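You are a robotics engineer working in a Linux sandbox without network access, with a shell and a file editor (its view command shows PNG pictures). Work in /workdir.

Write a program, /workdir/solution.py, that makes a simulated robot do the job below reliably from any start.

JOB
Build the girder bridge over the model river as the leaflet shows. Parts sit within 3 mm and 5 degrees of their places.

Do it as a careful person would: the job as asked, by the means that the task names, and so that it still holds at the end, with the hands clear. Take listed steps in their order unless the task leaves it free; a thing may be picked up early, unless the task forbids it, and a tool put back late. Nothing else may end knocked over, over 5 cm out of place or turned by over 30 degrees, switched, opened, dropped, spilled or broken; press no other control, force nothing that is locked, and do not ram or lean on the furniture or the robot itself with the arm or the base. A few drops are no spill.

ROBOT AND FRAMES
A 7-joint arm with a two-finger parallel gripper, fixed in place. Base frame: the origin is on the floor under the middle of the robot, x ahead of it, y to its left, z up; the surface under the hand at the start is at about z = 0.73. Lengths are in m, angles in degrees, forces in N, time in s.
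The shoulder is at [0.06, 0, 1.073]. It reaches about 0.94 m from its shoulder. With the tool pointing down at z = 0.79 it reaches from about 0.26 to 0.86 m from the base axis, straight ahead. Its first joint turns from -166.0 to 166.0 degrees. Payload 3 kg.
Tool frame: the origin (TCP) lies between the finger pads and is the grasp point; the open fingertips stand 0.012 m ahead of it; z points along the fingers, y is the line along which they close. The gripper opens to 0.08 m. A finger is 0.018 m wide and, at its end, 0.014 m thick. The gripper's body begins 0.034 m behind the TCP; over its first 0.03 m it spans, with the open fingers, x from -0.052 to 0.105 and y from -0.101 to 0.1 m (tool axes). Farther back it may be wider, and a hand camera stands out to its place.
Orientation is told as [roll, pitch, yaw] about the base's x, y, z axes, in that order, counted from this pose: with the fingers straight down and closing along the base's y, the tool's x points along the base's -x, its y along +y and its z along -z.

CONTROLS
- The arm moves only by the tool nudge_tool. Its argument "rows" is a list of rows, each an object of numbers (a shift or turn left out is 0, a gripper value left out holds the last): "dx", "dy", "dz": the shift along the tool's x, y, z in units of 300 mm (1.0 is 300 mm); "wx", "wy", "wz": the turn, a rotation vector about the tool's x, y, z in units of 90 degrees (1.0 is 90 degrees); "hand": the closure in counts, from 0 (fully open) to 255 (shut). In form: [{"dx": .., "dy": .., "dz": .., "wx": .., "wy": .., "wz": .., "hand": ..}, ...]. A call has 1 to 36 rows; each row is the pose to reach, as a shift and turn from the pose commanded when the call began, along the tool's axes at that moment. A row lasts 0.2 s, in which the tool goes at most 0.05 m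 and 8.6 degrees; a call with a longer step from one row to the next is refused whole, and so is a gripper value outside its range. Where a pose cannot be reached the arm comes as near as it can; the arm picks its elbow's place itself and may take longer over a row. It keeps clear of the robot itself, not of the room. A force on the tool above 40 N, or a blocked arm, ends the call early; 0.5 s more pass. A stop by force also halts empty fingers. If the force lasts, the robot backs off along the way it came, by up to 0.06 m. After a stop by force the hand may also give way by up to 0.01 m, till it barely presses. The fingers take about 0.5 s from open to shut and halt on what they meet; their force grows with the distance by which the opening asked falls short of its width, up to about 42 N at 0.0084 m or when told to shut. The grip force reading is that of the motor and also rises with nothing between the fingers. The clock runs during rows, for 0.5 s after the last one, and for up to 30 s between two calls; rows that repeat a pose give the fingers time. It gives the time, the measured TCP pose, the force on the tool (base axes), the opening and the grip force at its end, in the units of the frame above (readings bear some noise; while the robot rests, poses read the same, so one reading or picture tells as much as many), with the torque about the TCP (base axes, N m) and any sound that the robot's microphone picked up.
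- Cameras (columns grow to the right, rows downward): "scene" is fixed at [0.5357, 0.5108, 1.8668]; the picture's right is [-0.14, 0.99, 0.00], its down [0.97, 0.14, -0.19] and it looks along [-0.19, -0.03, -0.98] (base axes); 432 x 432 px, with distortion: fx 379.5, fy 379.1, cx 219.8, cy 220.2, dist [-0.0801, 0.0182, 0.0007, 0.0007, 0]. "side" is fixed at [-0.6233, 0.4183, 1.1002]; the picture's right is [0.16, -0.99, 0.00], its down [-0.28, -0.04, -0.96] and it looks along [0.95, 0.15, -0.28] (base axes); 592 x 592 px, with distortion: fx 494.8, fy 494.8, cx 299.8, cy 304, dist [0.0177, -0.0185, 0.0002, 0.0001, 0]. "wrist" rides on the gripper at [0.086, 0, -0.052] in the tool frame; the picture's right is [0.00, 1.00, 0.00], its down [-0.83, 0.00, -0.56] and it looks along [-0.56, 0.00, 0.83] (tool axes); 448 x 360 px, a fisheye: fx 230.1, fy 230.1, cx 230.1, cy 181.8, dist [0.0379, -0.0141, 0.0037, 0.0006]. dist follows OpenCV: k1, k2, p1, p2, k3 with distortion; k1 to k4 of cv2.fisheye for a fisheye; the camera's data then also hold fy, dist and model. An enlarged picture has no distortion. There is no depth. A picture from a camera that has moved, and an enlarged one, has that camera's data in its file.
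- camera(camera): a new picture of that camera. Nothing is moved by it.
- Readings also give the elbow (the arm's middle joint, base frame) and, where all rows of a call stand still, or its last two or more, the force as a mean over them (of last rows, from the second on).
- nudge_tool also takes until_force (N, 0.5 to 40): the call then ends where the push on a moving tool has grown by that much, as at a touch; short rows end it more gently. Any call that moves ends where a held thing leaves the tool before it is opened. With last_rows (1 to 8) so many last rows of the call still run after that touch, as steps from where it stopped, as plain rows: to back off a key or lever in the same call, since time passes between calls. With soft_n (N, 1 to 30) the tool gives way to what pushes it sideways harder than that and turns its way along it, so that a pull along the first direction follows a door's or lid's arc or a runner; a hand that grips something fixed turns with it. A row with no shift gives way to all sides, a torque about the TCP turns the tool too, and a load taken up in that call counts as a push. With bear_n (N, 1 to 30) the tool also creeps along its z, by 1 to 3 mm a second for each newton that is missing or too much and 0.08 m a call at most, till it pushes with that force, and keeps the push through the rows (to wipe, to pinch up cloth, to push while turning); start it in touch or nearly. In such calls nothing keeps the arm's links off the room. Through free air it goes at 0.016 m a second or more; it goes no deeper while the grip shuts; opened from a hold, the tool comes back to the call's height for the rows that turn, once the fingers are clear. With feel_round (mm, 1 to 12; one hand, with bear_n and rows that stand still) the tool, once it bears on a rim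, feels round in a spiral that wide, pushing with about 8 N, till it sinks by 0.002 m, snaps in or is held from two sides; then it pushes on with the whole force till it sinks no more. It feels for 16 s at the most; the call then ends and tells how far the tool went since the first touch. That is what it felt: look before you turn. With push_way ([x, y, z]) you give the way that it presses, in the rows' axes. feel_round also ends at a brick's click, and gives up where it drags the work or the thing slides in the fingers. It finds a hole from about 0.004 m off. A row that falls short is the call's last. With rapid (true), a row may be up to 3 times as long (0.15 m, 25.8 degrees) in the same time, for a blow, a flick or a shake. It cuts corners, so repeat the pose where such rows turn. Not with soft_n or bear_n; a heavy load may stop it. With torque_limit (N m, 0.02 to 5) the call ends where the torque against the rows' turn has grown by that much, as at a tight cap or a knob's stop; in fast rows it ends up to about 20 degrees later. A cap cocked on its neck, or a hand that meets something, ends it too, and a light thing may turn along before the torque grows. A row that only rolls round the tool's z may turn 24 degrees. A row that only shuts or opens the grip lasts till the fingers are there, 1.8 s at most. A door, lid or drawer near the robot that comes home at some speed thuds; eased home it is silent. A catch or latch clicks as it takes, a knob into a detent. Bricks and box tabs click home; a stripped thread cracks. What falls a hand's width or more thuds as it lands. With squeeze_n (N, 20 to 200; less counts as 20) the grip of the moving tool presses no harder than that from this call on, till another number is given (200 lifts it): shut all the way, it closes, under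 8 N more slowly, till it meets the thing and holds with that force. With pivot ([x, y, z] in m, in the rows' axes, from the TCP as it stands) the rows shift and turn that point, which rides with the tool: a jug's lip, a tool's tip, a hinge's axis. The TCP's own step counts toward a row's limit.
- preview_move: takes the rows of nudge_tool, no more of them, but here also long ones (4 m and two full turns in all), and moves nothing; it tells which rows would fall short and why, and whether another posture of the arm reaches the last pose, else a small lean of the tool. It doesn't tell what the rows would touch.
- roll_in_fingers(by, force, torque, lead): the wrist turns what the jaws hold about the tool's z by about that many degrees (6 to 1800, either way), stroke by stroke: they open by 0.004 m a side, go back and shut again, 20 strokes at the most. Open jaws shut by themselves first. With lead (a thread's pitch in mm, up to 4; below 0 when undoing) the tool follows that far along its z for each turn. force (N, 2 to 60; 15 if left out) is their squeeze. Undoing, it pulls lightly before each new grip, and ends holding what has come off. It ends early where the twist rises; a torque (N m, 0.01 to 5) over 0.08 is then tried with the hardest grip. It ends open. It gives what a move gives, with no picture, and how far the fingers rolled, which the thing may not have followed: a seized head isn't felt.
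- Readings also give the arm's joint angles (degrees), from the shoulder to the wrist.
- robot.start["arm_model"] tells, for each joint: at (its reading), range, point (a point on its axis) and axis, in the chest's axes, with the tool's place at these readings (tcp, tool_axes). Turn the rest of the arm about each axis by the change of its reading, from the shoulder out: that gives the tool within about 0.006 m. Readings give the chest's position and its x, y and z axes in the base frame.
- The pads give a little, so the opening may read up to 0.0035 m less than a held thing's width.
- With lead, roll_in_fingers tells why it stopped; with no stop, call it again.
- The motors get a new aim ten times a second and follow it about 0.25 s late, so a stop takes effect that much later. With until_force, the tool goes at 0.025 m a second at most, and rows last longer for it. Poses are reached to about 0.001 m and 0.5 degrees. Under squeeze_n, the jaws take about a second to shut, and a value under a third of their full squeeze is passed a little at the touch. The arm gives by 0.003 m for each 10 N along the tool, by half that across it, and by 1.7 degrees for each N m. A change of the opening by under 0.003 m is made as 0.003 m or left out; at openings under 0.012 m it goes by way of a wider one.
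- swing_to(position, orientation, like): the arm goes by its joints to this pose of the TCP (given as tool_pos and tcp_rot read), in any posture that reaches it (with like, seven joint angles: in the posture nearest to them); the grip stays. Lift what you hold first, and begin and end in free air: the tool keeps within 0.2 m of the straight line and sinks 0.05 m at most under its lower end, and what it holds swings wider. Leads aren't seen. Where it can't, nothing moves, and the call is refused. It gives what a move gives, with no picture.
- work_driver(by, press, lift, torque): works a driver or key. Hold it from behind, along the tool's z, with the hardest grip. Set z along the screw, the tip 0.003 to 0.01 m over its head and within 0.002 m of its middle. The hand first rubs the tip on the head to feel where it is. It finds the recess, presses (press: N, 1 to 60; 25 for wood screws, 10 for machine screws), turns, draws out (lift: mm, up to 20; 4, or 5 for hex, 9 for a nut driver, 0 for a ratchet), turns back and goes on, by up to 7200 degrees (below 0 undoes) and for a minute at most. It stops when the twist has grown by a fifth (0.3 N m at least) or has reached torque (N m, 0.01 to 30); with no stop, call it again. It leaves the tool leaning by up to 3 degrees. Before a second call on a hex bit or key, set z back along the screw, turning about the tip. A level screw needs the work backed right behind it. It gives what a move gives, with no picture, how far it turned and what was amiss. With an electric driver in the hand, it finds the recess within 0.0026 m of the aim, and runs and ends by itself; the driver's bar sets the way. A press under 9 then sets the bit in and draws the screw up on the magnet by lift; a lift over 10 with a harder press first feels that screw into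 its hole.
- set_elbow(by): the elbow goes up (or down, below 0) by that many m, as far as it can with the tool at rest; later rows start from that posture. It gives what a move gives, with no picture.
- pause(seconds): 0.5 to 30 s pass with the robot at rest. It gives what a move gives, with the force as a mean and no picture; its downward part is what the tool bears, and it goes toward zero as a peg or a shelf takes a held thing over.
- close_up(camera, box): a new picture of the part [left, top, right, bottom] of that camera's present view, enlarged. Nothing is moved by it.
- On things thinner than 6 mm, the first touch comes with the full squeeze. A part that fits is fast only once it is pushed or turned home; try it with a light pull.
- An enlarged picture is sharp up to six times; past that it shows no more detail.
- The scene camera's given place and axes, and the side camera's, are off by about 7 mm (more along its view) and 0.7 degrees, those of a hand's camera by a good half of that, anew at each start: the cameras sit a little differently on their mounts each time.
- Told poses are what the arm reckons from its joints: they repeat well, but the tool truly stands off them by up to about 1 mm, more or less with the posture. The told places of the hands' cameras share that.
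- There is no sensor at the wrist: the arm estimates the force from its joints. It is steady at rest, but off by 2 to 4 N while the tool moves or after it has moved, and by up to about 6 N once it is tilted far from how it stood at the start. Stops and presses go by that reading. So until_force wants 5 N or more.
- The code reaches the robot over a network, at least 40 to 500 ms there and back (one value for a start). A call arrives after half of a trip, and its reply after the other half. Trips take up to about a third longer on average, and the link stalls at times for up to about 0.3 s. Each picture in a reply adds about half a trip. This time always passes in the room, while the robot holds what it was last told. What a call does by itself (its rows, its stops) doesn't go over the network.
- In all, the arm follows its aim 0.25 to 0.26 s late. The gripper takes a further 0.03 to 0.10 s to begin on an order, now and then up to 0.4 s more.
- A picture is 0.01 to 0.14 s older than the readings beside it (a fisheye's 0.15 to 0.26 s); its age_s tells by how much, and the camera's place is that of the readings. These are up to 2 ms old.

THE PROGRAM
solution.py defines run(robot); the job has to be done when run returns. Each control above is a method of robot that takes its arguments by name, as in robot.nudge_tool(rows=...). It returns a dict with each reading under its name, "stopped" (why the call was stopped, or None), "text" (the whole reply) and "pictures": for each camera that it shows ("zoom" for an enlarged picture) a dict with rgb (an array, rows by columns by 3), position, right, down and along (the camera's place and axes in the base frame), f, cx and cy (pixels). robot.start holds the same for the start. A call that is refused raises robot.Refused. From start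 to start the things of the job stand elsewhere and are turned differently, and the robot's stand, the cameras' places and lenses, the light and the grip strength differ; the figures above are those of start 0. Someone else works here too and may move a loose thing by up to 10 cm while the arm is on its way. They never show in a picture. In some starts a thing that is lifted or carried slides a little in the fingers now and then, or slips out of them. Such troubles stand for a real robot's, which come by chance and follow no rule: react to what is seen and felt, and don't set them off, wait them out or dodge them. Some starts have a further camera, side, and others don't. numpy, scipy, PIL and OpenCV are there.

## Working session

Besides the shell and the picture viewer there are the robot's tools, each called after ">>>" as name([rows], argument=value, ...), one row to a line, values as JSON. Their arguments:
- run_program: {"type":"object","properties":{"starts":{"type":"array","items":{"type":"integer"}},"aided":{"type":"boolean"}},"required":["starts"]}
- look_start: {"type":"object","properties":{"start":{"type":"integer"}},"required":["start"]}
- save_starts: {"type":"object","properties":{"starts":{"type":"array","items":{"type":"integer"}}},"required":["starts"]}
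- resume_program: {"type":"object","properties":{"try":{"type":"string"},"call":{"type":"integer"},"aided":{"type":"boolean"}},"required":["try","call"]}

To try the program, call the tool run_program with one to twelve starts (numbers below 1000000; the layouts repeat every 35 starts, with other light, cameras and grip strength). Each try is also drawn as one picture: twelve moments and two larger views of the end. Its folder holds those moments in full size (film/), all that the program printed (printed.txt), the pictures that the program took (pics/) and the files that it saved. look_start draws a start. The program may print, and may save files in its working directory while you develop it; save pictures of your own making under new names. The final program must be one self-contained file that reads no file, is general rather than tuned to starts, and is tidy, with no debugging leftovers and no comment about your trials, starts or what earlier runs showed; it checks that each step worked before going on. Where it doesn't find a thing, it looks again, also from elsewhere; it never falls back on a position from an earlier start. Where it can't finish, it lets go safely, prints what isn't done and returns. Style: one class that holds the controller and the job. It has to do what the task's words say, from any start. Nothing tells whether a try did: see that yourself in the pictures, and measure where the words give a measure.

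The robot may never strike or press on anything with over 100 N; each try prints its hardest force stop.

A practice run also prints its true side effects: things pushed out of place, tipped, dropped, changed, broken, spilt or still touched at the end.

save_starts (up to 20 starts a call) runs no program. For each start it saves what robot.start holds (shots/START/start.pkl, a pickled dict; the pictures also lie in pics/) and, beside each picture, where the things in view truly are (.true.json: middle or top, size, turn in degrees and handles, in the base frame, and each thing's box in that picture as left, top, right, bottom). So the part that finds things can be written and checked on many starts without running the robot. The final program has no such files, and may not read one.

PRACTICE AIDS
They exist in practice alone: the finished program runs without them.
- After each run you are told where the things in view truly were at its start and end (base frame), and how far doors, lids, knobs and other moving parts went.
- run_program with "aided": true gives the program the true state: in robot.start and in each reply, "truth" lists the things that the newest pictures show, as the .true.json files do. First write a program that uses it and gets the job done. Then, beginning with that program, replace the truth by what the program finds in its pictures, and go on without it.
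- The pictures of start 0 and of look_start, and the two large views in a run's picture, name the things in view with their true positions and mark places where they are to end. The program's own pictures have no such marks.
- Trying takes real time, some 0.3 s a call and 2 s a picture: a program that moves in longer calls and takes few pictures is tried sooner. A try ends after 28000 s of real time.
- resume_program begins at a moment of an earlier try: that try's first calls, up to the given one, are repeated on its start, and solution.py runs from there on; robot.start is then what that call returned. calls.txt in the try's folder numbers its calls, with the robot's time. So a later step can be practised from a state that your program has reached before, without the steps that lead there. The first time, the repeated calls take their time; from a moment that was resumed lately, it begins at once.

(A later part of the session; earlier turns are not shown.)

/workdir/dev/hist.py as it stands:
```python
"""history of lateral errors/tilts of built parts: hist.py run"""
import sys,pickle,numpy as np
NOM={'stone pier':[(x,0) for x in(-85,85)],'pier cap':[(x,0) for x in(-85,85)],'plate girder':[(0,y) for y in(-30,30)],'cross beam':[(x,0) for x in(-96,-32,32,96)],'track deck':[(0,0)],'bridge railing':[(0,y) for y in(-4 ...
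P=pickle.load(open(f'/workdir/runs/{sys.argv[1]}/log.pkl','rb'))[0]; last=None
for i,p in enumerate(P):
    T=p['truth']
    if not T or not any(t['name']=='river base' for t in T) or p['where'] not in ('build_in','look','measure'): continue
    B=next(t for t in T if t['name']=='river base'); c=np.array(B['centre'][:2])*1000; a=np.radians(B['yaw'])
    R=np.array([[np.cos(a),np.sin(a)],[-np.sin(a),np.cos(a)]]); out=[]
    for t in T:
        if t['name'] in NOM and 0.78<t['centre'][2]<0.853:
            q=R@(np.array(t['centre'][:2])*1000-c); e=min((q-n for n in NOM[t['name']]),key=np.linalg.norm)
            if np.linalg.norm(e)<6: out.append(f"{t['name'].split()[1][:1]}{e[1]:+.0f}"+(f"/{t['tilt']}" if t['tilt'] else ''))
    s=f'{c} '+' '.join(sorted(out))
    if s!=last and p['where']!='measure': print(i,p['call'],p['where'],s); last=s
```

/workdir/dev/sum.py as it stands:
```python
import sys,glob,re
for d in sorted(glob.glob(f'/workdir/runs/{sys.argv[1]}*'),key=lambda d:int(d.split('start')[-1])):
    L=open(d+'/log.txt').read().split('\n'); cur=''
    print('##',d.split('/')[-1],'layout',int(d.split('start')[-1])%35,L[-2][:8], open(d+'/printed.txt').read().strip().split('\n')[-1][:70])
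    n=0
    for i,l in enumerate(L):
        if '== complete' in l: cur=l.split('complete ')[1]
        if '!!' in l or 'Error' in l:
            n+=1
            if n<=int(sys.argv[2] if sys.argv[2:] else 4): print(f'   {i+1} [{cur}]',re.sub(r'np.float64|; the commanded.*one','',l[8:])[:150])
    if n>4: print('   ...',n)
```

```bash
cd /workdir; python dev/err.py 028; python dev/sum.py 028; for r in 301 283 322 326 330 342 349 333; do echo $r $(python dev/hist.py 028_start$r | grep -c "/[3-9]\|/1[0-9]"); done; grep -n "== complete track" -A16 runs/028_start3{22,26,30}/log.txt | grep "until\|hold" | cut -c18-200
```

```text
028_start283 pie(0,0)(1,0) cap(0,0)(0,-1) gir(1,-1)(1,-1) bea(1,0)(1,-1)(1,0)(1,-1) rai(0,0)(1,-1) dec(2,-1) max 2.2
028_start301 pie(0,0)(1,1) cap(0,1)(0,0) gir(0,0)(-1,0) bea(0,0)(0,1)(0,1)(0,0) rai(1,0)(0,0) dec(1,-1) max 1.4
028_start322 pie(0,1)(0,0) cap(0,1)(0,-1) gir(0,1)(0,1) bea(0,0)(1,1)(0,0)(1,0) rai(0,1)(1,1) dec(1,0) max 1.7
028_start326 pie(1,-1)(-1,1) cap(0,0)(-1,1) gir(-1,1)(-2,1) bea(-1,1)(-1,0)(-1,1)(-1,1) rai(-1,1)(-2,0) dec(0,0) max 2.0
028_start330 pie(0,2)(1,-1) cap(1,1)(0,0) gir(0,0)(0,0) bea(0,1)(1,0)(0,-1)(0,-1) rai(0,0)(0,0) dec(1,-1) max 1.6
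028_start333 pie(0,0)(0,0) cap(0,0)(0,1) gir(-2,0)(-1,0) bea(-2,2)(-2,1)(-2,1)(-2,1) rai(-1,1)(-2,1) dec(-2,1) max 2.7
028_start342 pie(1,1)(-1,-1) cap(0,0)(-1,-1) gir(0,0)(0,0) bea(0,0)(-1,0)(-1,0)(0,1) rai(0,0)(-1,0) dec(0,0) max 1.0
028_start349 pie(0,0)(0,0) cap(0,0)(0,0) gir(0,0)(-1,0) bea(0,-1)(-1,-1)(0,-1)(-1,0) rai(0,-1)(0,0) dec(1,-1) max 1.6
## 028_start283 layout 3 [ 1488]  The bridge is built.
## 028_start301 layout 21 [ 1431]  The bridge is built.
## 028_start322 layout 7 [ 1522]  The bridge is built.
## 028_start326 layout 11 [ 1317]  The bridge is built.
## 028_start330 layout 15 [ 1338]  The bridge is built.
## 028_start333 layout 18 [ 1563]  The bridge is built.
   389 [railing 11] !! go the railing has slipped from the fingers []
   463 [railing 12] !! build_in the railing does not seem to sit right [0.69, 0.74, 0.74, 0.52, 0.59, 0.52, 0.37, 0.74]
## 028_start342 layout 27 [ 1391]  The bridge is built.
## 028_start349 layout 34 [ 1732]  The bridge is built.
   398 [railing 11] !! go the railing has slipped from the fingers []
301 0
283 0
322 0
326 0
330 0
342 0
349 0
333 0
/log.txt-353-[ 1192]   #273 nudge 5 ['until'] t=506.4 [736.8 219.6 755.2] [0.2, -0.2, 137.9] e [0.4 -1.5 -1.4 -0.1 -0.2 -0.4] F [0 -1 3] w 65.1 q [54 5 83 -6 43 -117] 
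/log.txt-358-[ 1213]   hold [-0.3 0 -0.6 0.5 0 -0.2] m=0.66/0.15 n=1132
/log.txt-360-[ 1222]   #278 nudge 3 ['until'] t=520.0 [495.4 460.1 860.9] [0.2, 0.4, 36.3] e [-0.8 0.3 -0.9 0.4 -0.2 -0.3] F [2 -1 1] w 57.0 q [31 -9 108 7 42 6] 
/log.txt-343-[ 1022]   #269 nudge 5 ['until'] t=392.7 [639.2 141.6 754.3] [0.0, 0.2, 140.4] e [0.2 -0.7 -0.5 0.1 0.1 0] F [0 0 0] w 65.3 q [39 -1 115 2 26 -128] 
/log.txt-348-[ 1042]   hold [-0.4 0 -0.9 0.2 -0.1 -0.4] m=0.60/0.14 n=1220
/log.txt-350-[ 1051]   #274 nudge 3 ['until'] t=403.2 [438.3 301.9 859.7] [0.3, 0.5, 58.8] e [-0.3 -0.4 -0.3 -0.2 0.1 -0.4] F [0 0 -1] w 57.2 q [11 -5 140 2 29 -22] 
/log.txt-347-[ 1027]   #271 nudge 5 ['until'] t=397.4 [527.2 262.9 753.9] [-0.1, 0.2, 134.8] e [0.2 -0.2 -0.5 0.1 0.3 0.1] F [-1 0 1] w 64.6 q [33 0 128 0 20 -106] 
/log.txt-352-[ 1048]   hold [-1.3 0 -0.7 0 0.1 -0.1] m=0.66/0.16 n=1176
/log.txt-354-[ 1060]   #276 nudge 3 ['until'] t=407.8 [269 504.4 860] [0.3, 0.3, -137.7] e [0.7 0 0.8 -0.4 0.2 -0.1] F [-1 0 1] w 57.5 q [20 21 128 -14 34 -145] 
```

```bash
cd /workdir && sed -n 385,530p runs/028_start333/log.txt | cut -c9-190 | grep -v " pic " | grep -v "nudge [0-9]* \[\] " | sed 's/ q \[[^]]*\]//' | head -90; python dev/hist.py 028_start333 | tail -8
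```

```text
  #301 nudge 5 ['until'] t=445.9 [684.5 297.5 768.9] [0.1, -0.3, 143.1] e [0.5 -1.3 -2.2 -0.2 0.1 -0.2] F [0 0 2] w 19.2 
  #302 nudge 2 ['squee'] t=447.1 [684.3 297.5 768.8] [-0.1, 0.0, 143.1] e [0.3 -1.2 -2.1 0 0.4 -0.2] F [-1 0 2] w 5.2 
!! go the railing has slipped from the fingers []
== recover 11
== rescan 11
  loose railing [608.6 345.1 738.8][-0.1 -0.1 128] 0.49
== complete railing 11
  plan 1.56 grasp [-42 0 30][180 0 180] open 19.0 direct
  locate railing 1.0 [-0.1 1 -0.1 0 -0.5 0] [607.8 344.4 738.7][-0.1 -0.6 127.9] m=0.66/0.17 n=799
  #320 nudge 5 ['until'] t=478.8 [634.5 311.8 767.9] [-0.3, -0.2, 127.8] e [0.4 0.7 -0.4 0.1 0 0.1] F [0 1 1] w 19.2 
  #321 nudge 2 ['squee'] t=480.1 [634.8 312.2 767.7] [-0.3, -0.2, 127.8] e [0.3 0.2 -0.2 0.1 0 0.1] F [0 1 1] w 5.2 
  hold [-0.3 0 0.5 -0.6 0 -0.3] m=0.78/0.25 n=334
  base [-0.3 0.8 -0.2 0.1 0.1 0] m=0.60
  #326 nudge 3 ['until'] t=488.8 [380.7 397.1 874] [-0.6, -0.1, 61.5] e [-0.5 -0.1 0.2 -0.2 0 -0.2] F [0 0 1] w 5.2 
  hold [0.1 0 -0.2 0 0 -0.2] m=0.81/0.26 n=334
  base [-0.6 0.1 -0.1 0 0.1 -0.1] m=0.57
  #330 nudge 2 ['until'] t=493.2 [380.7 396.9 860.1] [-0.7, 0.3, 60.7] e [-0.8 -0.3 0.4 -0.1 0.1 0.2] F [0 0 2] w 5.2 
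  base [0 -0.1 0.3 0 0 -0.1] m=0.56
  base [0.3 -0.4 -0.2 -0.1 -0.1 0.1] m=0.60
  misfit railing 0.32 [-0.5 0 0.7 -0.5 0 -0.1] [399.7 433 831.5][-0.4 0 61.2] m=0.62/0.17 n=1040
== complete railing 12
  plan 1.37 grasp [42 0 30][180 0 0] open 19.0 direct
  locate railing 1.0 [1.1 -0.9 0.3 0.2 -0.2 -0.2] [211.4 745.7 739.2][0.3 0 -50.1] m=0.66/0.21 n=992
  #345 nudge 5 ['until'] t=515.0 [239.5 715.1 768.3] [-0.2, -0.1, 130.1] e [-0.7 -0.7 0.8 -0.2 0 -0.2] F [-1 0 1] w 18.9 
  #346 nudge 2 ['squee'] t=516.2 [239.9 714.7 768.7] [-0.2, -0.1, 130.1] e [-0.1 -0.7 0.4 -0.2 0 -0.2] F [0 0 0] w 5.2 
  hold [-0.9 0 0.7 -0.4 0.1 -0.4] m=0.75/0.23 n=334
  base [0.9 -0.1 1 0 0 -0.1] m=0.59
  #351 nudge 2 ['until'] t=525.0 [301.8 440 876.1] [-0.4, -0.2, 60.8] e [-0.2 0.3 -0.2 0 0.2 -0.2] F [0 1 1] w 5.2 
  hold [0 0 0.2 -0.1 0.1 -0.1] m=0.82/0.26 n=334
  base [-0.4 0 0.1 0 0 0] m=0.58
  #355 nudge 2 ['until'] t=529.5 [302.4 439.3 863.7] [-0.5, -1.3, 60.4] e [-0.3 -0.4 -1.4 -0.2 -0.7 0] F [0 0 4] w 5.2 
  base [0.1 0.4 -0.4 0 0 -0.1] m=0.56
  base [-0.2 -0.7 -0.6 0.1 0 0.1] m=0.53
  misfit railing 2.57 [0.4 -0.8 6.2 -0.4 -2.5 -0.4] [322.5 477 837.1][-0.3 -2.4 60.8] m=0.58/0.15 n=1016
!! build_in the railing does not seem to sit right [0.69, 0.74, 0.74, 0.52, 0.59, 0.52, 0.37, 0.74]
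== recover 13
== rescan 13
  base [0.7 -0.5 -0.7 0.1 -0.1 0] m=0.55
  misfit track 0.49 [0 0 -0.1 -1.2 -0.6 0.3] [361.8 455.6 829][-1.1 -0.7 61.5] m=0.73/0.37 n=1516
  misfit railing 0.46 [-0.2 0.3 1.2 -0.2 -0.3 0] [400.9 433.9 831.2][-0.1 -0.3 61.2] m=0.51/0.15 n=1188
  misfit railing 2.73 [1.9 -0.9 7.5 -0.5 -0.9 -0.4] [324.1 478.5 837.7][-0.4 -1 60.8] m=0.83/0.30 n=952
  misfit railing 2.73 [1.9 -0.9 7.5 -0.5 -0.9 -0.4] [324.1 478.5 837.7][-0.4 -1 60.8] m=0.83/0.30 n=952
  loose railing [323.6 477.5 837.3][-0.4 -3 60.9] 0.82
== complete railing 12
  plan 1.20 grasp [-42 0 30][180 0 180] open 19.0 direct
  locate railing 1.0 [-0.8 0.4 -0.2 0.2 0.6 -0.1] [322.8 477 837.1][-0.2 -2.4 60.8] m=0.56/0.14 n=984
  locate railing 1.0 [-0.4 -0.5 0.7 -2.6 2 0.1] [321.2 475.5 874.3][177.1 -4.4 60.7] m=0.46/0.09 n=952
  #378 nudge 5 ['until'] t=569.5 [302.3 438.8 865.4] [-0.1, -2.5, 60.6] e [0 0.1 -0.2 0 0.1 0.3] F [0 0 2] w 18.9 
  #379 nudge 2 ['squee'] t=570.7 [302.2 438.8 865.4] [-0.1, -2.4, 60.6] e [0 0.2 -0.2 0 0.2 0.3] F [0 0 2] w 5.2 
  hold [-0.6 0 0.8 -0.8 -0.6 -0.4] m=0.74/0.23 n=334
  base [-0.4 0.7 1.2 -0.1 0.1 0] m=0.60
  #384 nudge 3 ['until'] t=577.8 [301.6 439.4 876.5] [-0.7, 0.8, 61.2] e [-0.6 -0.3 -0.1 0 0.2 -0.1] F [-1 0 2] w 5.2 
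  hold [-0.5 0 1.4 0.1 0.5 -0.1] m=0.80/0.25 n=334
  base [-0.2 0 0.3 0 0 -0.1] m=0.58
  #387 nudge 1 ['until'] t=581.2 [301.2 438.6 877.9] [-1.0, -0.1, 60.3] e [-0.3 -0.3 -0.1 0.2 -0.1 0.2] F [-1 1 -1] w 5.2 
  hold [0 0 -0.1 0.1 0 0] m=0.80/0.25 n=334
  base [0.5 1.3 -0.3 0 0 0.2] m=0.57
  #391 nudge 2 ['until'] t=585.9 [300.5 439 864.6] [-0.8, 0.2, 60.5] e [-0.1 0.1 0.5 0.1 0.1 0.1] F [0 1 1] w 5.2 
  base [-0.4 -1.2 0.6 0 0 -0.2] m=0.57
  base [-0.4 -0.2 -0.5 0 0 0.1] m=0.57
  misfit railing 0.35 [-0.8 0 0.5 -0.5 0.3 -0.3] [320.9 476.5 831.9][-0.5 0.3 60.8] m=0.60/0.16 n=1008
  base [0.4 -0.5 -0.4 0.1 0 0.1] m=0.58
  misfit track 0.49 [0.2 -0.3 -0.8 -0.3 -0.5 0.2] [361.6 455.4 829.2][-0.3 -0.5 61.4] m=0.80/0.38 n=1335
  misfit railing 0.19 [0 -0.1 0.3 0 -0.2 -0.1] [400.8 433.7 831.3][0 -0.2 61.1] m=0.51/0.15 n=1124
  misfit railing 0.36 [-0.4 0.3 0.4 0 -0.2 -0.3] [321.4 476.8 831.4][0 -0.2 60.9] m=0.62/0.22 n=1107
end
47 170 build_in [360. 455.] c+0 c+1 g+0 g+0
53 192 build_in [360. 455.] b+1 c+0 c+1 g+0 g+1
59 214 build_in [360. 455.] b+0 b+1 c+0 c+1 g+0 g-0
65 238 build_in [360. 455.] b+1 b+1 b-0 c+0 c+1 g+0 g-0
72 265 build_in [360. 455.] b+1 b+1 b+1 b-1 c+0 c+1 g+0 g-0
78 289 build_in [360. 455.] b+1 b+1 b+1 b+1 c+0 c+1 d+1 g+0 g-0
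91 334 build_in [360. 455.] b+1 b+1 b+1 b+1 c+0 c+1 d+1 g+0 g+0 r+1
113 395 build_in [360. 455.] b+1 b+1 b+1 b+2 c+0 c+1 d+1 g+0 g+0 r+1 r+1
```

>>> run_program(starts=[351,352,354,355,356,358,360,362,363,364,366,367], aided=true)

```text
start 351: the program ran to its end; ended at 1493 s after 479 calls; force stops 5, the hardest at 66 N; side effects: none; picture: runs/029_start351/film.png
truly, at the start (base frame, m): river base middle [0.442, 0.447, 0.742], turned -138.0 degrees; stone pier middle [0.218, 0.664, 0.765], turned 135.0 degrees; pier cap middle [0.141, 0.592, 0.746], turned -46.0 degrees; plate girder middle [0.315, 0.72, 0.757], turned -46.0 degrees; cross beam middle [0.155, 0.746, 0.747], turned 24.0 degrees; cross beam middle [0.248, 0.527, 0.748], turned -19.0 degrees; bridge railing middle [0.285, 0.691, 0.758], turned -46.0 degrees; stone pier middle [0.631, 0.039, 0.765], turned 170.0 degrees; pier cap middle [0.609, 0.128, 0.746], turned -48.0 degrees; plate girder middle [0.749, 0.292, 0.757], turned -48.0 degrees; cross beam middle [0.528, 0.252, 0.748], turned -171.0 degrees; cross beam middle [0.457, 0.215, 0.746], turned -105.0 degrees; bridge railing middle [0.718, 0.264, 0.758], turned -48.0 degrees; track deck middle [0.669, 0.221, 0.747], turned -48.0 degrees; bridge deck board middle [0.663, 0.215, 0.743], turned -48.0 degrees; bridge parts board middle [0.232, 0.639, 0.743], turned -46.0 degrees
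truly, at the end (base frame, m): river base middle [0.442, 0.447, 0.742], turned -138.0 degrees; stone pier middle [0.378, 0.391, 0.773], turned -138.0 degrees; pier cap middle [0.117, 0.618, 0.783], turned 75.0 degrees; plate girder middle [0.315, 0.72, 0.757], turned -46.0 degrees; cross beam middle [0.155, 0.746, 0.747], turned 24.0 degrees; cross beam middle [0.248, 0.527, 0.748], turned -19.0 degrees; bridge railing middle [0.285, 0.691, 0.758], turned -46.0 degrees; stone pier middle [0.505, 0.503, 0.773], turned -139.0 degrees; pier cap middle [0.378, 0.39, 0.8], turned 42.0 degrees; plate girder middle [0.749, 0.292, 0.757], turned -48.0 degrees; cross beam middle [0.528, 0.252, 0.748], turned -171.0 degrees; cross beam middle [0.457, 0.215, 0.746], turned -105.0 degrees; bridge railing middle [0.718, 0.264, 0.758], turned -48.0 degrees; track deck middle [0.669, 0.221, 0.747], turned -48.0 degrees; bridge deck board middle [0.663, 0.215, 0.743], turned -48.0 degrees
Trouble: stopped in row 6: the force on the tool passed its limit at 40 N (the readings are from after the stop); the commanded pose is now the measured one.
Trouble: stopped in row 6: the force on the tool passed its limit at 40 N (the readings are from after the stop); the commanded pose is now the measured one.
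Trouble: the cap is not where it was.
Trouble: stopped in row 6: the force on the tool passed its limit at 40 N (the readings are from after the stop); the commanded pose is now the measured one.
Trouble: stopped in row 6: the force on the tool passed its limit at 40 N (the readings are from after the stop); the commanded pose is now the measured one.
Trouble: stopped in row 6: the force on the tool passed its limit at 66 N (the readings are from after the stop); the commanded pose is now the measured one.
lution.py", line 1550, in <lambda>
    for stage in (lambda: (self.survey(), self.build()), self.free_hand):
                                          ~~~~~~~~~~^^
  File "solution.py", line 1538, in build
    self.recover(thorough=troubles.count(len(self.built)) % 3 == 0)
    ~~~~~~~~~~~~^^^^^^^^^^^^^^^^^^^^^^^^^^^^^^^^^^^^^^^^^^^^^^^^^^^
  File "solution.py", line 1651, in _recover
    if _NREC[n] > 5: raise KeyError('dev abort: too many troubles on one step')
                     ^^^^^^^^^^^^^^^^^^^^^^^^^^^^^^^^^^^^^^^^^^^^^^^^^^^^^^^^^^
KeyError: 'dev abort: too many troubles on one step'

start 352: the simulator could not run this start; take another

start 354: the program ran to its end; ended at 623 s after 266 calls; force stops 0; side effects: none; picture: runs/029_start354/film.png
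truly, at the start (base frame, m): river base middle [0.451, 0.407, 0.742], turned -106.0 degrees; stone pier middle [0.163, 0.738, 0.765], turned 53.0 degrees; pier cap middle [0.043, 0.665, 0.746], turned -15.0 degrees; plate girder middle [0.262, 0.757, 0.757], turned -50.0 degrees; cross beam middle [0.196, 0.603, 0.748], turned 82.0 degrees; cross beam middle [0.198, 0.463, 0.74], turned -81.0 degrees; bridge railing middle [0.23, 0.73, 0.758], turned -50.0 degrees; stone pier middle [0.64, 0.061, 0.765], turned -49.0 degrees; pier cap middle [0.595, 0.114, 0.746], turned -49.0 degrees; plate girder middle [0.738, 0.275, 0.757], turned -49.0 degrees; cross beam middle [0.554, 0.161, 0.748], turned -49.0 degrees; cross beam middle [0.492, 0.17, 0.748], turned 134.0 degrees; bridge railing middle [0.706, 0.248, 0.758], turned -49.0 degrees; track deck middle [0.657, 0.205, 0.747], turned -49.0 degrees; bridge parts board middle [0.173, 0.683, 0.743], turned -50.0 degrees
truly, at the end (base frame, m): river base middle [0.451, 0.407, 0.742], turned -106.0 degrees; stone pier middle [0.475, 0.489, 0.773], turned 73.0 degrees; pier cap middle [0.475, 0.488, 0.8], turned -107.0 degrees; plate girder middle [0.48, 0.398, 0.815], turned -106.0 degrees; cross beam middle [0.197, 0.604, 0.748], turned 82.0 degrees; cross beam middle [0.198, 0.463, 0.74], turned -81.0 degrees; bridge railing middle [0.231, 0.731, 0.758], turned -50.0 degrees; stone pier middle [0.427, 0.326, 0.773], turned 74.0 degrees; pier cap middle [0.427, 0.325, 0.8], turned -107.0 degrees; plate girder middle [0.728, 0.267, 0.752], turned -49.0 degrees; cross beam middle [0.554, 0.161, 0.748], turned -49.0 degrees; cross beam middle [0.492, 0.17, 0.748], turned 134.0 degrees; bridge railing middle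 [0.706, 0.248, 0.758], turned -49.0 degrees; track deck middle [0.657, 0.205, 0.747], turned -49.0 degrees; bridge deck board middle [0.65, 0.2, 0.743], turned -49.0 degrees; bridge leaflet middle [0.742, 0.633, 0.863], turned -56.0 degrees
Trouble: the pier has slipped from the fingers.
Trouble: the fingers met something beside the pier.
Trouble: the girder has slipped from the fingers.
Trouble: there is no way to grip the girder.
Trouble: there is no way to grip the girder.
Trouble: there is no way to grip the girder.
Trouble: there is no way to grip the girder.
Trouble: there is no way to grip the girder.
Trouble: there is no way to grip the girder.
lution.py", line 1550, in <lambda>
    for stage in (lambda: (self.survey(), self.build()), self.free_hand):
                                          ~~~~~~~~~~^^
  File "solution.py", line 1538, in build
    self.recover(thorough=troubles.count(len(self.built)) % 3 == 0)
    ~~~~~~~~~~~~^^^^^^^^^^^^^^^^^^^^^^^^^^^^^^^^^^^^^^^^^^^^^^^^^^^
  File "solution.py", line 1651, in _recover
    if _NREC[n] > 5: raise KeyError('dev abort: too many troubles on one step')
                     ^^^^^^^^^^^^^^^^^^^^^^^^^^^^^^^^^^^^^^^^^^^^^^^^^^^^^^^^^^
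KeyError: 'dev abort: too many troubles on one step'

start 355: the program ran to its end; ended at 610 s after 365 calls; force stops 0; side effects: none; picture: runs/029_start355/film.png
truly, at the start (base frame, m): river base middle [0.412, 0.468, 0.742], turned 30.0 degrees; stone pier middle [0.069, 0.648, 0.765], turned -44.0 degrees; pier cap middle [0.258, 0.633, 0.746], turned -153.0 degrees; plate girder middle [0.293, 0.749, 0.757], turned -54.0 degrees; cross beam middle [0.218, 0.574, 0.748], turned 38.0 degrees; cross beam middle [0.138, 0.772, 0.748], turned -140.0 degrees; bridge railing middle [0.259, 0.724, 0.758], turned -54.0 degrees; stone pier middle [0.592, 0.093, 0.765], turned 123.0 degrees; pier cap middle [0.544, 0.173, 0.746], turned -45.0 degrees; plate girder middle [0.675, 0.345, 0.757], turned -45.0 degrees; cross beam middle [0.499, 0.218, 0.748], turned -45.0 degrees; cross beam middle [0.463, 0.255, 0.748], turned -45.0 degrees; bridge railing middle [0.646, 0.315, 0.758], turned -45.0 degrees; track deck middle [0.599, 0.269, 0.747], turned -45.0 degrees; bridge deck board middle [0.593, 0.263, 0.743], turned -45.0 degrees
truly, at the end (base frame, m): river base middle [0.412, 0.466, 0.742], turned 30.0 degrees; stone pier middle [0.339, 0.424, 0.773], turned 30.0 degrees; pier cap middle [0.338, 0.424, 0.8], turned -150.0 degrees; plate girder middle [0.398, 0.493, 0.815], turned -150.0 degrees; cross beam middle [0.329, 0.419, 0.831], turned 30.0 degrees; cross beam middle [0.441, 0.482, 0.831], turned -150.0 degrees; bridge railing middle [0.39, 0.505, 0.85], turned -150.0 degrees; stone pier middle [0.486, 0.509, 0.773], turned -150.0 degrees; pier cap middle [0.486, 0.509, 0.8], turned 30.0 degrees; plate girder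 middle [0.427, 0.441, 0.815], turned -150.0 degrees; cross beam middle [0.385, 0.45, 0.831], turned 30.0 degrees; cross beam middle [0.496, 0.514, 0.831], turned 30.0 degrees; bridge railing middle [0.435, 0.427, 0.85], turned -150.0 degrees; track deck middle [0.414, 0.467, 0.838], turned 30.0 degrees; bridge leaflet middle [0.659, 0.658, 0.863], turned -42.0 degrees; bridge deck board middle [0.594, 0.263, 0.743], turned -45.0 degrees
The bridge is built.

start 356: the program ran to its end; ended at 732 s after 344 calls; force stops 0; side effects: none; picture: runs/029_start356/film.png
truly, at the start (base frame, m): river base middle [0.35, 0.439, 0.742], turned -131.0 degrees; stone pier middle [0.114, 0.496, 0.765], turned 129.0 degrees; pier cap middle [0.051, 0.733, 0.746], turned -134.0 degrees; plate girder middle [0.213, 0.729, 0.757], turned -47.0 degrees; cross beam middle [-0.022, 0.663, 0.748], turned 21.0 degrees; cross beam middle [0.206, 0.581, 0.748], turned -160.0 degrees; bridge railing middle [0.182, 0.701, 0.758], turned -47.0 degrees; stone pier middle [0.547, 0.042, 0.765], turned 34.0 degrees; pier cap middle [0.523, 0.124, 0.746], turned -44.0 degrees; plate girder middle [0.652, 0.297, 0.757], turned -44.0 degrees; cross beam middle [0.478, 0.168, 0.748], turned -44.0 degrees; cross beam middle [0.408, 0.22, 0.748], turned -73.0 degrees; bridge railing middle [0.623, 0.267, 0.758], turned -44.0 degrees; track deck middle [0.578, 0.221, 0.747], turned -44.0 degrees; bridge deck board middle [0.571, 0.214, 0.743], turned -44.0 degrees
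truly, at the end (base frame, m): river base middle [0.35, 0.44, 0.742], turned -131.0 degrees; stone pier middle [0.294, 0.376, 0.773], turned -131.0 degrees; pier cap middle [0.406, 0.503, 0.8], turned -131.0 degrees; plate girder middle [0.328, 0.459, 0.815], turned -131.0 degrees; cross beam middle [0.372, 0.464, 0.831], turned 49.0 degrees; cross beam middle [0.415, 0.512, 0.831], turned -131.0 degrees; bridge railing middle [0.318, 0.469, 0.85], turned -131.0 degrees; stone pier middle [0.406, 0.504, 0.773], turned 49.0 degrees; pier cap middle [0.294, 0.375, 0.8], turned 49.0 degrees; plate girder middle [0.373, 0.42, 0.815], turned -131.0 degrees; cross beam middle [0.33, 0.416, 0.831], turned 49.0 degrees; cross beam middle [0.288, 0.367, 0.831], turned 49.0 degrees; bridge railing middle [0.384, 0.41, 0.85], turned -131.0 degrees; track deck middle [0.351, 0.439, 0.838], turned -131.0 degrees; bridge leaflet middle [0.673, 0.565, 0.863], turned -49.0 degrees; bridge parts board middle [0.128, 0.65, 0.743], turned -47.0 degrees
The bridge is built.

start 358: the program ran to its end; ended at 622 s after 364 calls; force stops 0; side effects: none; picture: runs/029_start358/film.png
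truly, at the start (base frame, m): river base middle [0.268, 0.432, 0.742], turned 29.0 degrees; stone pier middle [-0.016, 0.751, 0.765], turned -68.0 degrees; pier cap middle [0.004, 0.624, 0.746], turned -71.0 degrees; plate girder middle [0.144, 0.746, 0.757], turned -48.0 degrees; cross beam middle [0.136, 0.615, 0.748], turned 32.0 degrees; cross beam middle [0.097, 0.531, 0.747], turned -72.0 degrees; bridge railing middle [0.112, 0.718, 0.758], turned -48.0 degrees; stone pier middle [0.47, 0.109, 0.765], turned 133.0 degrees; pier cap middle [0.312, 0.196, 0.746], turned 141.0 degrees; plate girder middle [0.541, 0.339, 0.757], turned -33.0 degrees; cross beam middle [0.433, 0.141, 0.748], turned 142.0 degrees; cross beam middle [0.525, 0.419, 0.74], turned 67.0 degrees; bridge railing middle [0.518, 0.304, 0.758], turned -33.0 degrees; track deck middle [0.482, 0.249, 0.747], turned -33.0 degrees; bridge deck board middle [0.477, 0.242, 0.743], turned -33.0 degrees
truly, at the end (base frame, m): river base middle [0.265, 0.429, 0.742], turned 29.0 degrees; stone pier middle [0.34, 0.471, 0.773], turned -151.0 degrees; pier cap middle [0.339, 0.471, 0.8], turned -150.0 degrees; plate girder middle [0.25, 0.454, 0.815], turned -150.0 degrees; cross beam middle [0.181, 0.381, 0.831], turned 29.0 degrees; cross beam middle [0.237, 0.413, 0.831], turned -150.0 degrees; bridge railing middle [0.242, 0.468, 0.85], turned -150.0 degrees; stone pier middle [0.192, 0.387, 0.773], turned -150.0 degrees; pier cap middle [0.191, 0.387, 0.8], turned -150.0 degrees; plate girder middle [0.28, 0.403, 0.815], turned 30.0 degrees; cross beam middle [0.293, 0.444, 0.831], turned -150.0 degrees; cross beam middle [0.348, 0.476, 0.831], turned -150.0 degrees; bridge railing middle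 [0.287, 0.389, 0.85], turned 30.0 degrees; track deck middle [0.265, 0.429, 0.838], turned 30.0 degrees; bridge leaflet middle [0.598, 0.658, 0.863], turned -49.0 degrees; bridge parts board middle [0.057, 0.668, 0.743], turned -48.0 degrees
Trouble: the fingers met something beside the cross beam.
The bridge is built.

start 360: the program ran to its end; ended at 620 s after 365 calls; force stops 0; side effects: none; picture: runs/029_start360/film.png
truly, at the start (base frame, m): river base middle [0.381, 0.417, 0.742], turned -36.0 degrees; stone pier middle [0.063, 0.68, 0.765], turned 167.0 degrees; pier cap middle [0.189, 0.567, 0.746], turned -119.0 degrees; plate girder middle [0.214, 0.677, 0.757], turned -49.0 degrees; cross beam middle [0.032, 0.6, 0.748], turned -146.0 degrees; cross beam middle [0.143, 0.472, 0.748], turned 67.0 degrees; bridge railing middle [0.182, 0.649, 0.758], turned -49.0 degrees; stone pier middle [0.62, 0.01, 0.765], turned 46.0 degrees; pier cap middle [0.553, -0.047, 0.746], turned 79.0 degrees; plate girder middle [0.633, 0.229, 0.757], turned -37.0 degrees; cross beam middle [0.476, 0.079, 0.748], turned -37.0 degrees; cross beam middle [0.395, 0.143, 0.746], turned -84.0 degrees; bridge railing middle [0.607, 0.196, 0.758], turned -37.0 degrees; track deck middle [0.568, 0.144, 0.747], turned -37.0 degrees; bridge deck board middle [0.563, 0.137, 0.743], turned -37.0 degrees
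truly, at the end (base frame, m): river base middle [0.378, 0.415, 0.742], turned -38.0 degrees; stone pier middle [0.31, 0.467, 0.773], turned 142.0 degrees; pier cap middle [0.445, 0.364, 0.8], turned 142.0 degrees; plate girder middle [0.396, 0.439, 0.815], turned -38.0 degrees; cross beam middle [0.352, 0.435, 0.831], turned 142.0 degrees; cross beam middle [0.302, 0.474, 0.831], turned -38.0 degrees; bridge railing middle [0.405, 0.451, 0.85], turned -38.0 degrees; stone pier middle [0.445, 0.363, 0.773], turned 142.0 degrees; pier cap middle [0.311, 0.467, 0.8], turned 142.0 degrees; plate girder middle [0.36, 0.392, 0.815], turned -38.0 degrees; cross beam middle [0.403, 0.396, 0.831], turned -38.0 degrees; cross beam middle [0.454, 0.356, 0.831], turned -38.0 degrees; bridge railing middle [0.35, 0.38, 0.85], turned -38.0 degrees; track deck middle [0.378, 0.415, 0.838], turned -38.0 degrees; bridge leaflet middle [0.62, 0.614, 0.863], turned -46.0 degrees; bridge parts board middle [0.126, 0.6, 0.743], turned -49.0 degrees
The bridge is built.

start 362: the program ran to its end; ended at 597 s after 347 calls; force stops 0; side effects: none; picture: runs/029_start362/film.png
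truly, at the start (base frame, m): river base middle [0.414, 0.363, 0.742], turned -120.0 degrees; stone pier middle [0.158, 0.632, 0.765], turned 99.0 degrees; pier cap middle [0.073, 0.569, 0.746], turned 66.0 degrees; plate girder middle [0.329, 0.653, 0.757], turned -49.0 degrees; cross beam middle [0.179, 0.525, 0.748], turned 134.0 degrees; cross beam middle [0.204, 0.429, 0.748], turned 130.0 degrees; bridge railing middle [0.298, 0.626, 0.758], turned -49.0 degrees; stone pier middle [0.647, 0.032, 0.765], turned -37.0 degrees; pier cap middle [0.592, 0.074, 0.746], turned -37.0 degrees; plate girder middle [0.699, 0.261, 0.757], turned -37.0 degrees; cross beam middle [0.523, 0.086, 0.748], turned -68.0 degrees; cross beam middle [0.485, 0.137, 0.748], turned 153.0 degrees; bridge railing middle [0.674, 0.228, 0.758], turned -37.0 degrees; track deck middle [0.634, 0.176, 0.747], turned -37.0 degrees; bridge parts board middle [0.242, 0.577, 0.743], turned -49.0 degrees
truly, at the end (base frame, m): river base middle [0.414, 0.363, 0.742], turned -120.0 degrees; stone pier middle [0.456, 0.437, 0.773], turned 61.0 degrees; pier cap middle [0.456, 0.437, 0.8], turned 60.0 degrees; plate girder middle [0.388, 0.379, 0.815], turned -120.0 degrees; cross beam middle [0.43, 0.392, 0.831], turned 60.0 degrees; cross beam middle [0.461, 0.448, 0.831], turned 60.0 degrees; bridge railing middle [0.376, 0.386, 0.85], turned -119.0 degrees; stone pier middle [0.372, 0.289, 0.773], turned 60.0 degrees; pier cap middle [0.372, 0.29, 0.8], turned 60.0 degrees; plate girder middle [0.44, 0.349, 0.815], turned -120.0 degrees; cross beam middle [0.398, 0.336, 0.831], turned 60.0 degrees; cross beam middle [0.368, 0.28, 0.831], turned -120.0 degrees; bridge railing middle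 [0.454, 0.342, 0.85], turned 61.0 degrees; track deck middle [0.414, 0.365, 0.838], turned -119.0 degrees; bridge leaflet middle [0.672, 0.564, 0.863], turned -46.0 degrees; bridge parts board middle [0.242, 0.58, 0.743], turned -49.0 degrees
The bridge is built.

start 363: the simulator could not run this start; take another

start 364: the program ran to its end; ended at 768 s after 439 calls; force stops 0; side effects: none; picture: runs/029_start364/film.png
truly, at the start (base frame, m): river base middle [0.445, 0.448, 0.742], turned 52.0 degrees; stone pier middle [0.104, 0.812, 0.765], turned 38.0 degrees; pier cap middle [0.056, 0.605, 0.746], turned -160.0 degrees; plate girder middle [0.243, 0.808, 0.757], turned -47.0 degrees; cross beam middle [0.02, 0.734, 0.748], turned -27.0 degrees; cross beam middle [0.236, 0.652, 0.748], turned -18.0 degrees; bridge railing middle [0.213, 0.779, 0.758], turned -47.0 degrees; stone pier middle [0.594, 0.095, 0.765], turned 25.0 degrees; pier cap middle [0.559, 0.165, 0.746], turned -53.0 degrees; plate girder middle [0.712, 0.318, 0.757], turned -53.0 degrees; cross beam middle [0.482, 0.185, 0.748], turned 149.0 degrees; cross beam middle [0.485, 0.298, 0.748], turned -44.0 degrees; bridge railing middle [0.678, 0.292, 0.758], turned -53.0 degrees; track deck middle [0.697, 0.149, 0.743], turned -50.0 degrees; bridge deck board middle [0.62, 0.247, 0.743], turned -53.0 degrees
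truly, at the end (base frame, m): river base middle [0.445, 0.448, 0.742], turned 52.0 degrees; stone pier middle [0.497, 0.516, 0.773], turned 52.0 degrees; pier cap middle [0.497, 0.516, 0.8], turned -128.0 degrees; plate girder middle [0.422, 0.468, 0.815], turned -128.0 degrees; cross beam middle [0.465, 0.475, 0.831], turned -128.0 degrees; cross beam middle [0.505, 0.525, 0.831], turned 52.0 degrees; bridge railing middle [0.41, 0.477, 0.85], turned -128.0 degrees; stone pier middle [0.392, 0.382, 0.773], turned 52.0 degrees; pier cap middle [0.393, 0.382, 0.8], turned 52.0 degrees; plate girder middle [0.469, 0.431, 0.815], turned -128.0 degrees; cross beam middle [0.425, 0.425, 0.831], turned -128.0 degrees; cross beam middle [0.387, 0.373, 0.831], turned -128.0 degrees; bridge railing middle [0.481, 0.422, 0.85], turned -128.0 degrees; track deck middle [0.445, 0.449, 0.838], turned -128.0 degrees; bridge leaflet middle [0.712, 0.666, 0.863], turned -64.0 degrees; bridge deck board middle [0.62, 0.247, 0.743], turned -52.0 degrees
Trouble: the railing does not seem to sit right.
The bridge is built.

start 366: the simulator could not run this start; take another

start 367: the program ran to its end; ended at 602 s after 347 calls; force stops 0; side effects: none; picture: runs/029_start367/film.png
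truly, at the start (base frame, m): river base middle [0.459, 0.54, 0.742], turned -50.0 degrees; stone pier middle [0.05, 0.769, 0.763], turned 170.0 degrees; pier cap middle [0.11, 0.674, 0.746], turned -49.0 degrees; plate girder middle [0.291, 0.791, 0.757], turned -49.0 degrees; cross beam middle [0.219, 0.7, 0.748], turned -98.0 degrees; cross beam middle [0.146, 0.59, 0.748], turned -9.0 degrees; bridge railing middle [0.26, 0.764, 0.758], turned -49.0 degrees; stone pier middle [0.654, 0.093, 0.763], turned -156.0 degrees; pier cap middle [0.598, 0.201, 0.746], turned -42.0 degrees; plate girder middle [0.72, 0.379, 0.757], turned -42.0 degrees; cross beam middle [0.551, 0.243, 0.748], turned -42.0 degrees; cross beam middle [0.478, 0.304, 0.747], turned 44.0 degrees; bridge railing middle [0.692, 0.348, 0.758], turned -42.0 degrees; track deck middle [0.648, 0.3, 0.747], turned -42.0 degrees; bridge parts board middle [0.203, 0.716, 0.743], turned -49.0 degrees
truly, at the end (base frame, m): river base middle [0.459, 0.54, 0.742], turned -50.0 degrees; stone pier middle [0.405, 0.605, 0.773], turned 130.0 degrees; pier cap middle [0.405, 0.606, 0.8], turned -51.0 degrees; plate girder middle [0.436, 0.521, 0.815], turned -51.0 degrees; cross beam middle [0.399, 0.614, 0.831], turned 129.0 degrees; cross beam middle [0.44, 0.565, 0.831], turned -51.0 degrees; bridge railing middle [0.425, 0.511, 0.85], turned -50.0 degrees; stone pier middle [0.514, 0.474, 0.773], turned 130.0 degrees; pier cap middle [0.513, 0.474, 0.8], turned -51.0 degrees; plate girder middle [0.482, 0.559, 0.815], turned -51.0 degrees; cross beam middle [0.479, 0.515, 0.831], turned -50.0 degrees; cross beam middle [0.52, 0.466, 0.831], turned -50.0 degrees; bridge railing middle [0.494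, 0.568, 0.85], turned -51.0 degrees; track deck middle [0.46, 0.539, 0.838], turned -51.0 degrees; bridge leaflet middle [0.734, 0.732, 0.863], turned -38.0 degrees; bridge deck board middle [0.643, 0.293, 0.743], turned -42.0 degrees
The bridge is built.
```

```bash
cd /workdir; ls runs | grep 029; ls runs/029_start352 runs/029_start363 2>&1 | head; python dev/err.py 029; grep -n "== \|!!" runs/029_start351/log.txt | cut -c1-110 | head -40
```

```text
029_start351
029_start352
029_start354
029_start355
029_start356
029_start358
029_start360
029_start362
029_start363
029_start364
029_start366
029_start367
runs/029_start352:
log.txt
pics
printed.txt
solution.py

runs/029_start363:
log.txt
pics
printed.txt
029_start355 pie(1,0)(1,0) cap(0,1)(1,0) gir(1,0)(0,1) bea(1,1)(1,-1)(1,0)(1,0) rai(0,0)(0,0) dec(2,0) max 2.2
029_start356 pie(0,0)(0,0) cap(1,1)(1,0) gir(0,1)(0,0) bea(-1,1)(-1,2)(-1,1)(0,1) rai(-1,2)(0,0) dec(0,1) max 2.1
029_start358 pie(1,0)(1,-1) cap(0,1)(0,-1) gir(-1,-1)(1,0) bea(-1,-1)(0,0)(0,0)(-1,1) rai(-1,0)(0,-1) dec(0,0) max 1.6
029_start360 pie(-1,-1)(0,0) cap(-1,1)(0,0) gir(-1,0)(0,1) bea(-1,0)(0,0)(-1,0)(0,0) rai(-1,0)(-1,0) dec(0,0) max 1.3
029_start362 pie(0,-1)(0,1) cap(0,-1)(-1,0) gir(-1,-1)(-1,0) bea(-1,-1)(-1,-2)(-1,0)(-1,2) rai(-1,1)(-2,0) dec(-2,-1) max 2.1
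029_start364 pie(1,1)(0,1) cap(1,1)(1,0) gir(2,0)(1,1) bea(2,1)(2,0)(2,2)(1,0) rai(1,0)(2,1) dec(1,1) max 2.2
029_start367 pie(0,0)(1,0) cap(0,1)(0,-1) gir(0,0)(0,0) bea(1,2)(1,2)(0,-1)(0,-1) rai(0,0)(1,0) dec(1,0) max 1.8
23:[  730] == rescan 0
30:[  764] == rescan 0
52:[  819] == complete pier 0
82:[  934] == complete pier 1
110:[ 1025] == complete cap 2
140:[ 1112] == complete cap 3
141:[ 1112] == search 3
142:[ 1112] == rescan 3
148:[ 1145] == rescan 3
155:[ 1198] == rescan 3
164:[ 1265] == rescan 3
177:[ 1371] == rescan 3
184:[ 1452] == rescan 3
190:[ 1510] == rescan 3
199:[ 1567] == rescan 3
205:[ 1606] !! go stopped in row 6: the force on the tool passed its limit at 40 N (the readings are from afte
206:[ 1606] == recover 3
209:[ 1609] == rescan 3
223:[ 1678] == complete cap 3
224:[ 1678] == search 3
225:[ 1678] == rescan 3
231:[ 1751] == rescan 3
240:[ 1830] == rescan 3
249:[ 1925] == rescan 3
262:[ 2027] == rescan 3
268:[ 2108] == rescan 3
274:[ 2167] == rescan 3
281:[ 2226] == rescan 3
287:[ 2265] !! go stopped in row 6: the force on the tool passed its limit at 40 N (the readings are from afte
288:[ 2265] == recover 3
291:[ 2269] == rescan 3
305:[ 2334] == complete cap 3
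306:[ 2334] == search 3
307:[ 2334] == rescan 3
313:[ 2400] == complete cap 3
324:[ 2449] == set_down 3
336:[ 2493] == complete cap 3
343:[ 2514] !! approach the cap is not where it was [0.34, 0.34, 0.34, 0.34, 0.34, 0.26, 0.26, 0.24]
344:[ 2514] == recover 3
347:[ 2521] == rescan 3
```

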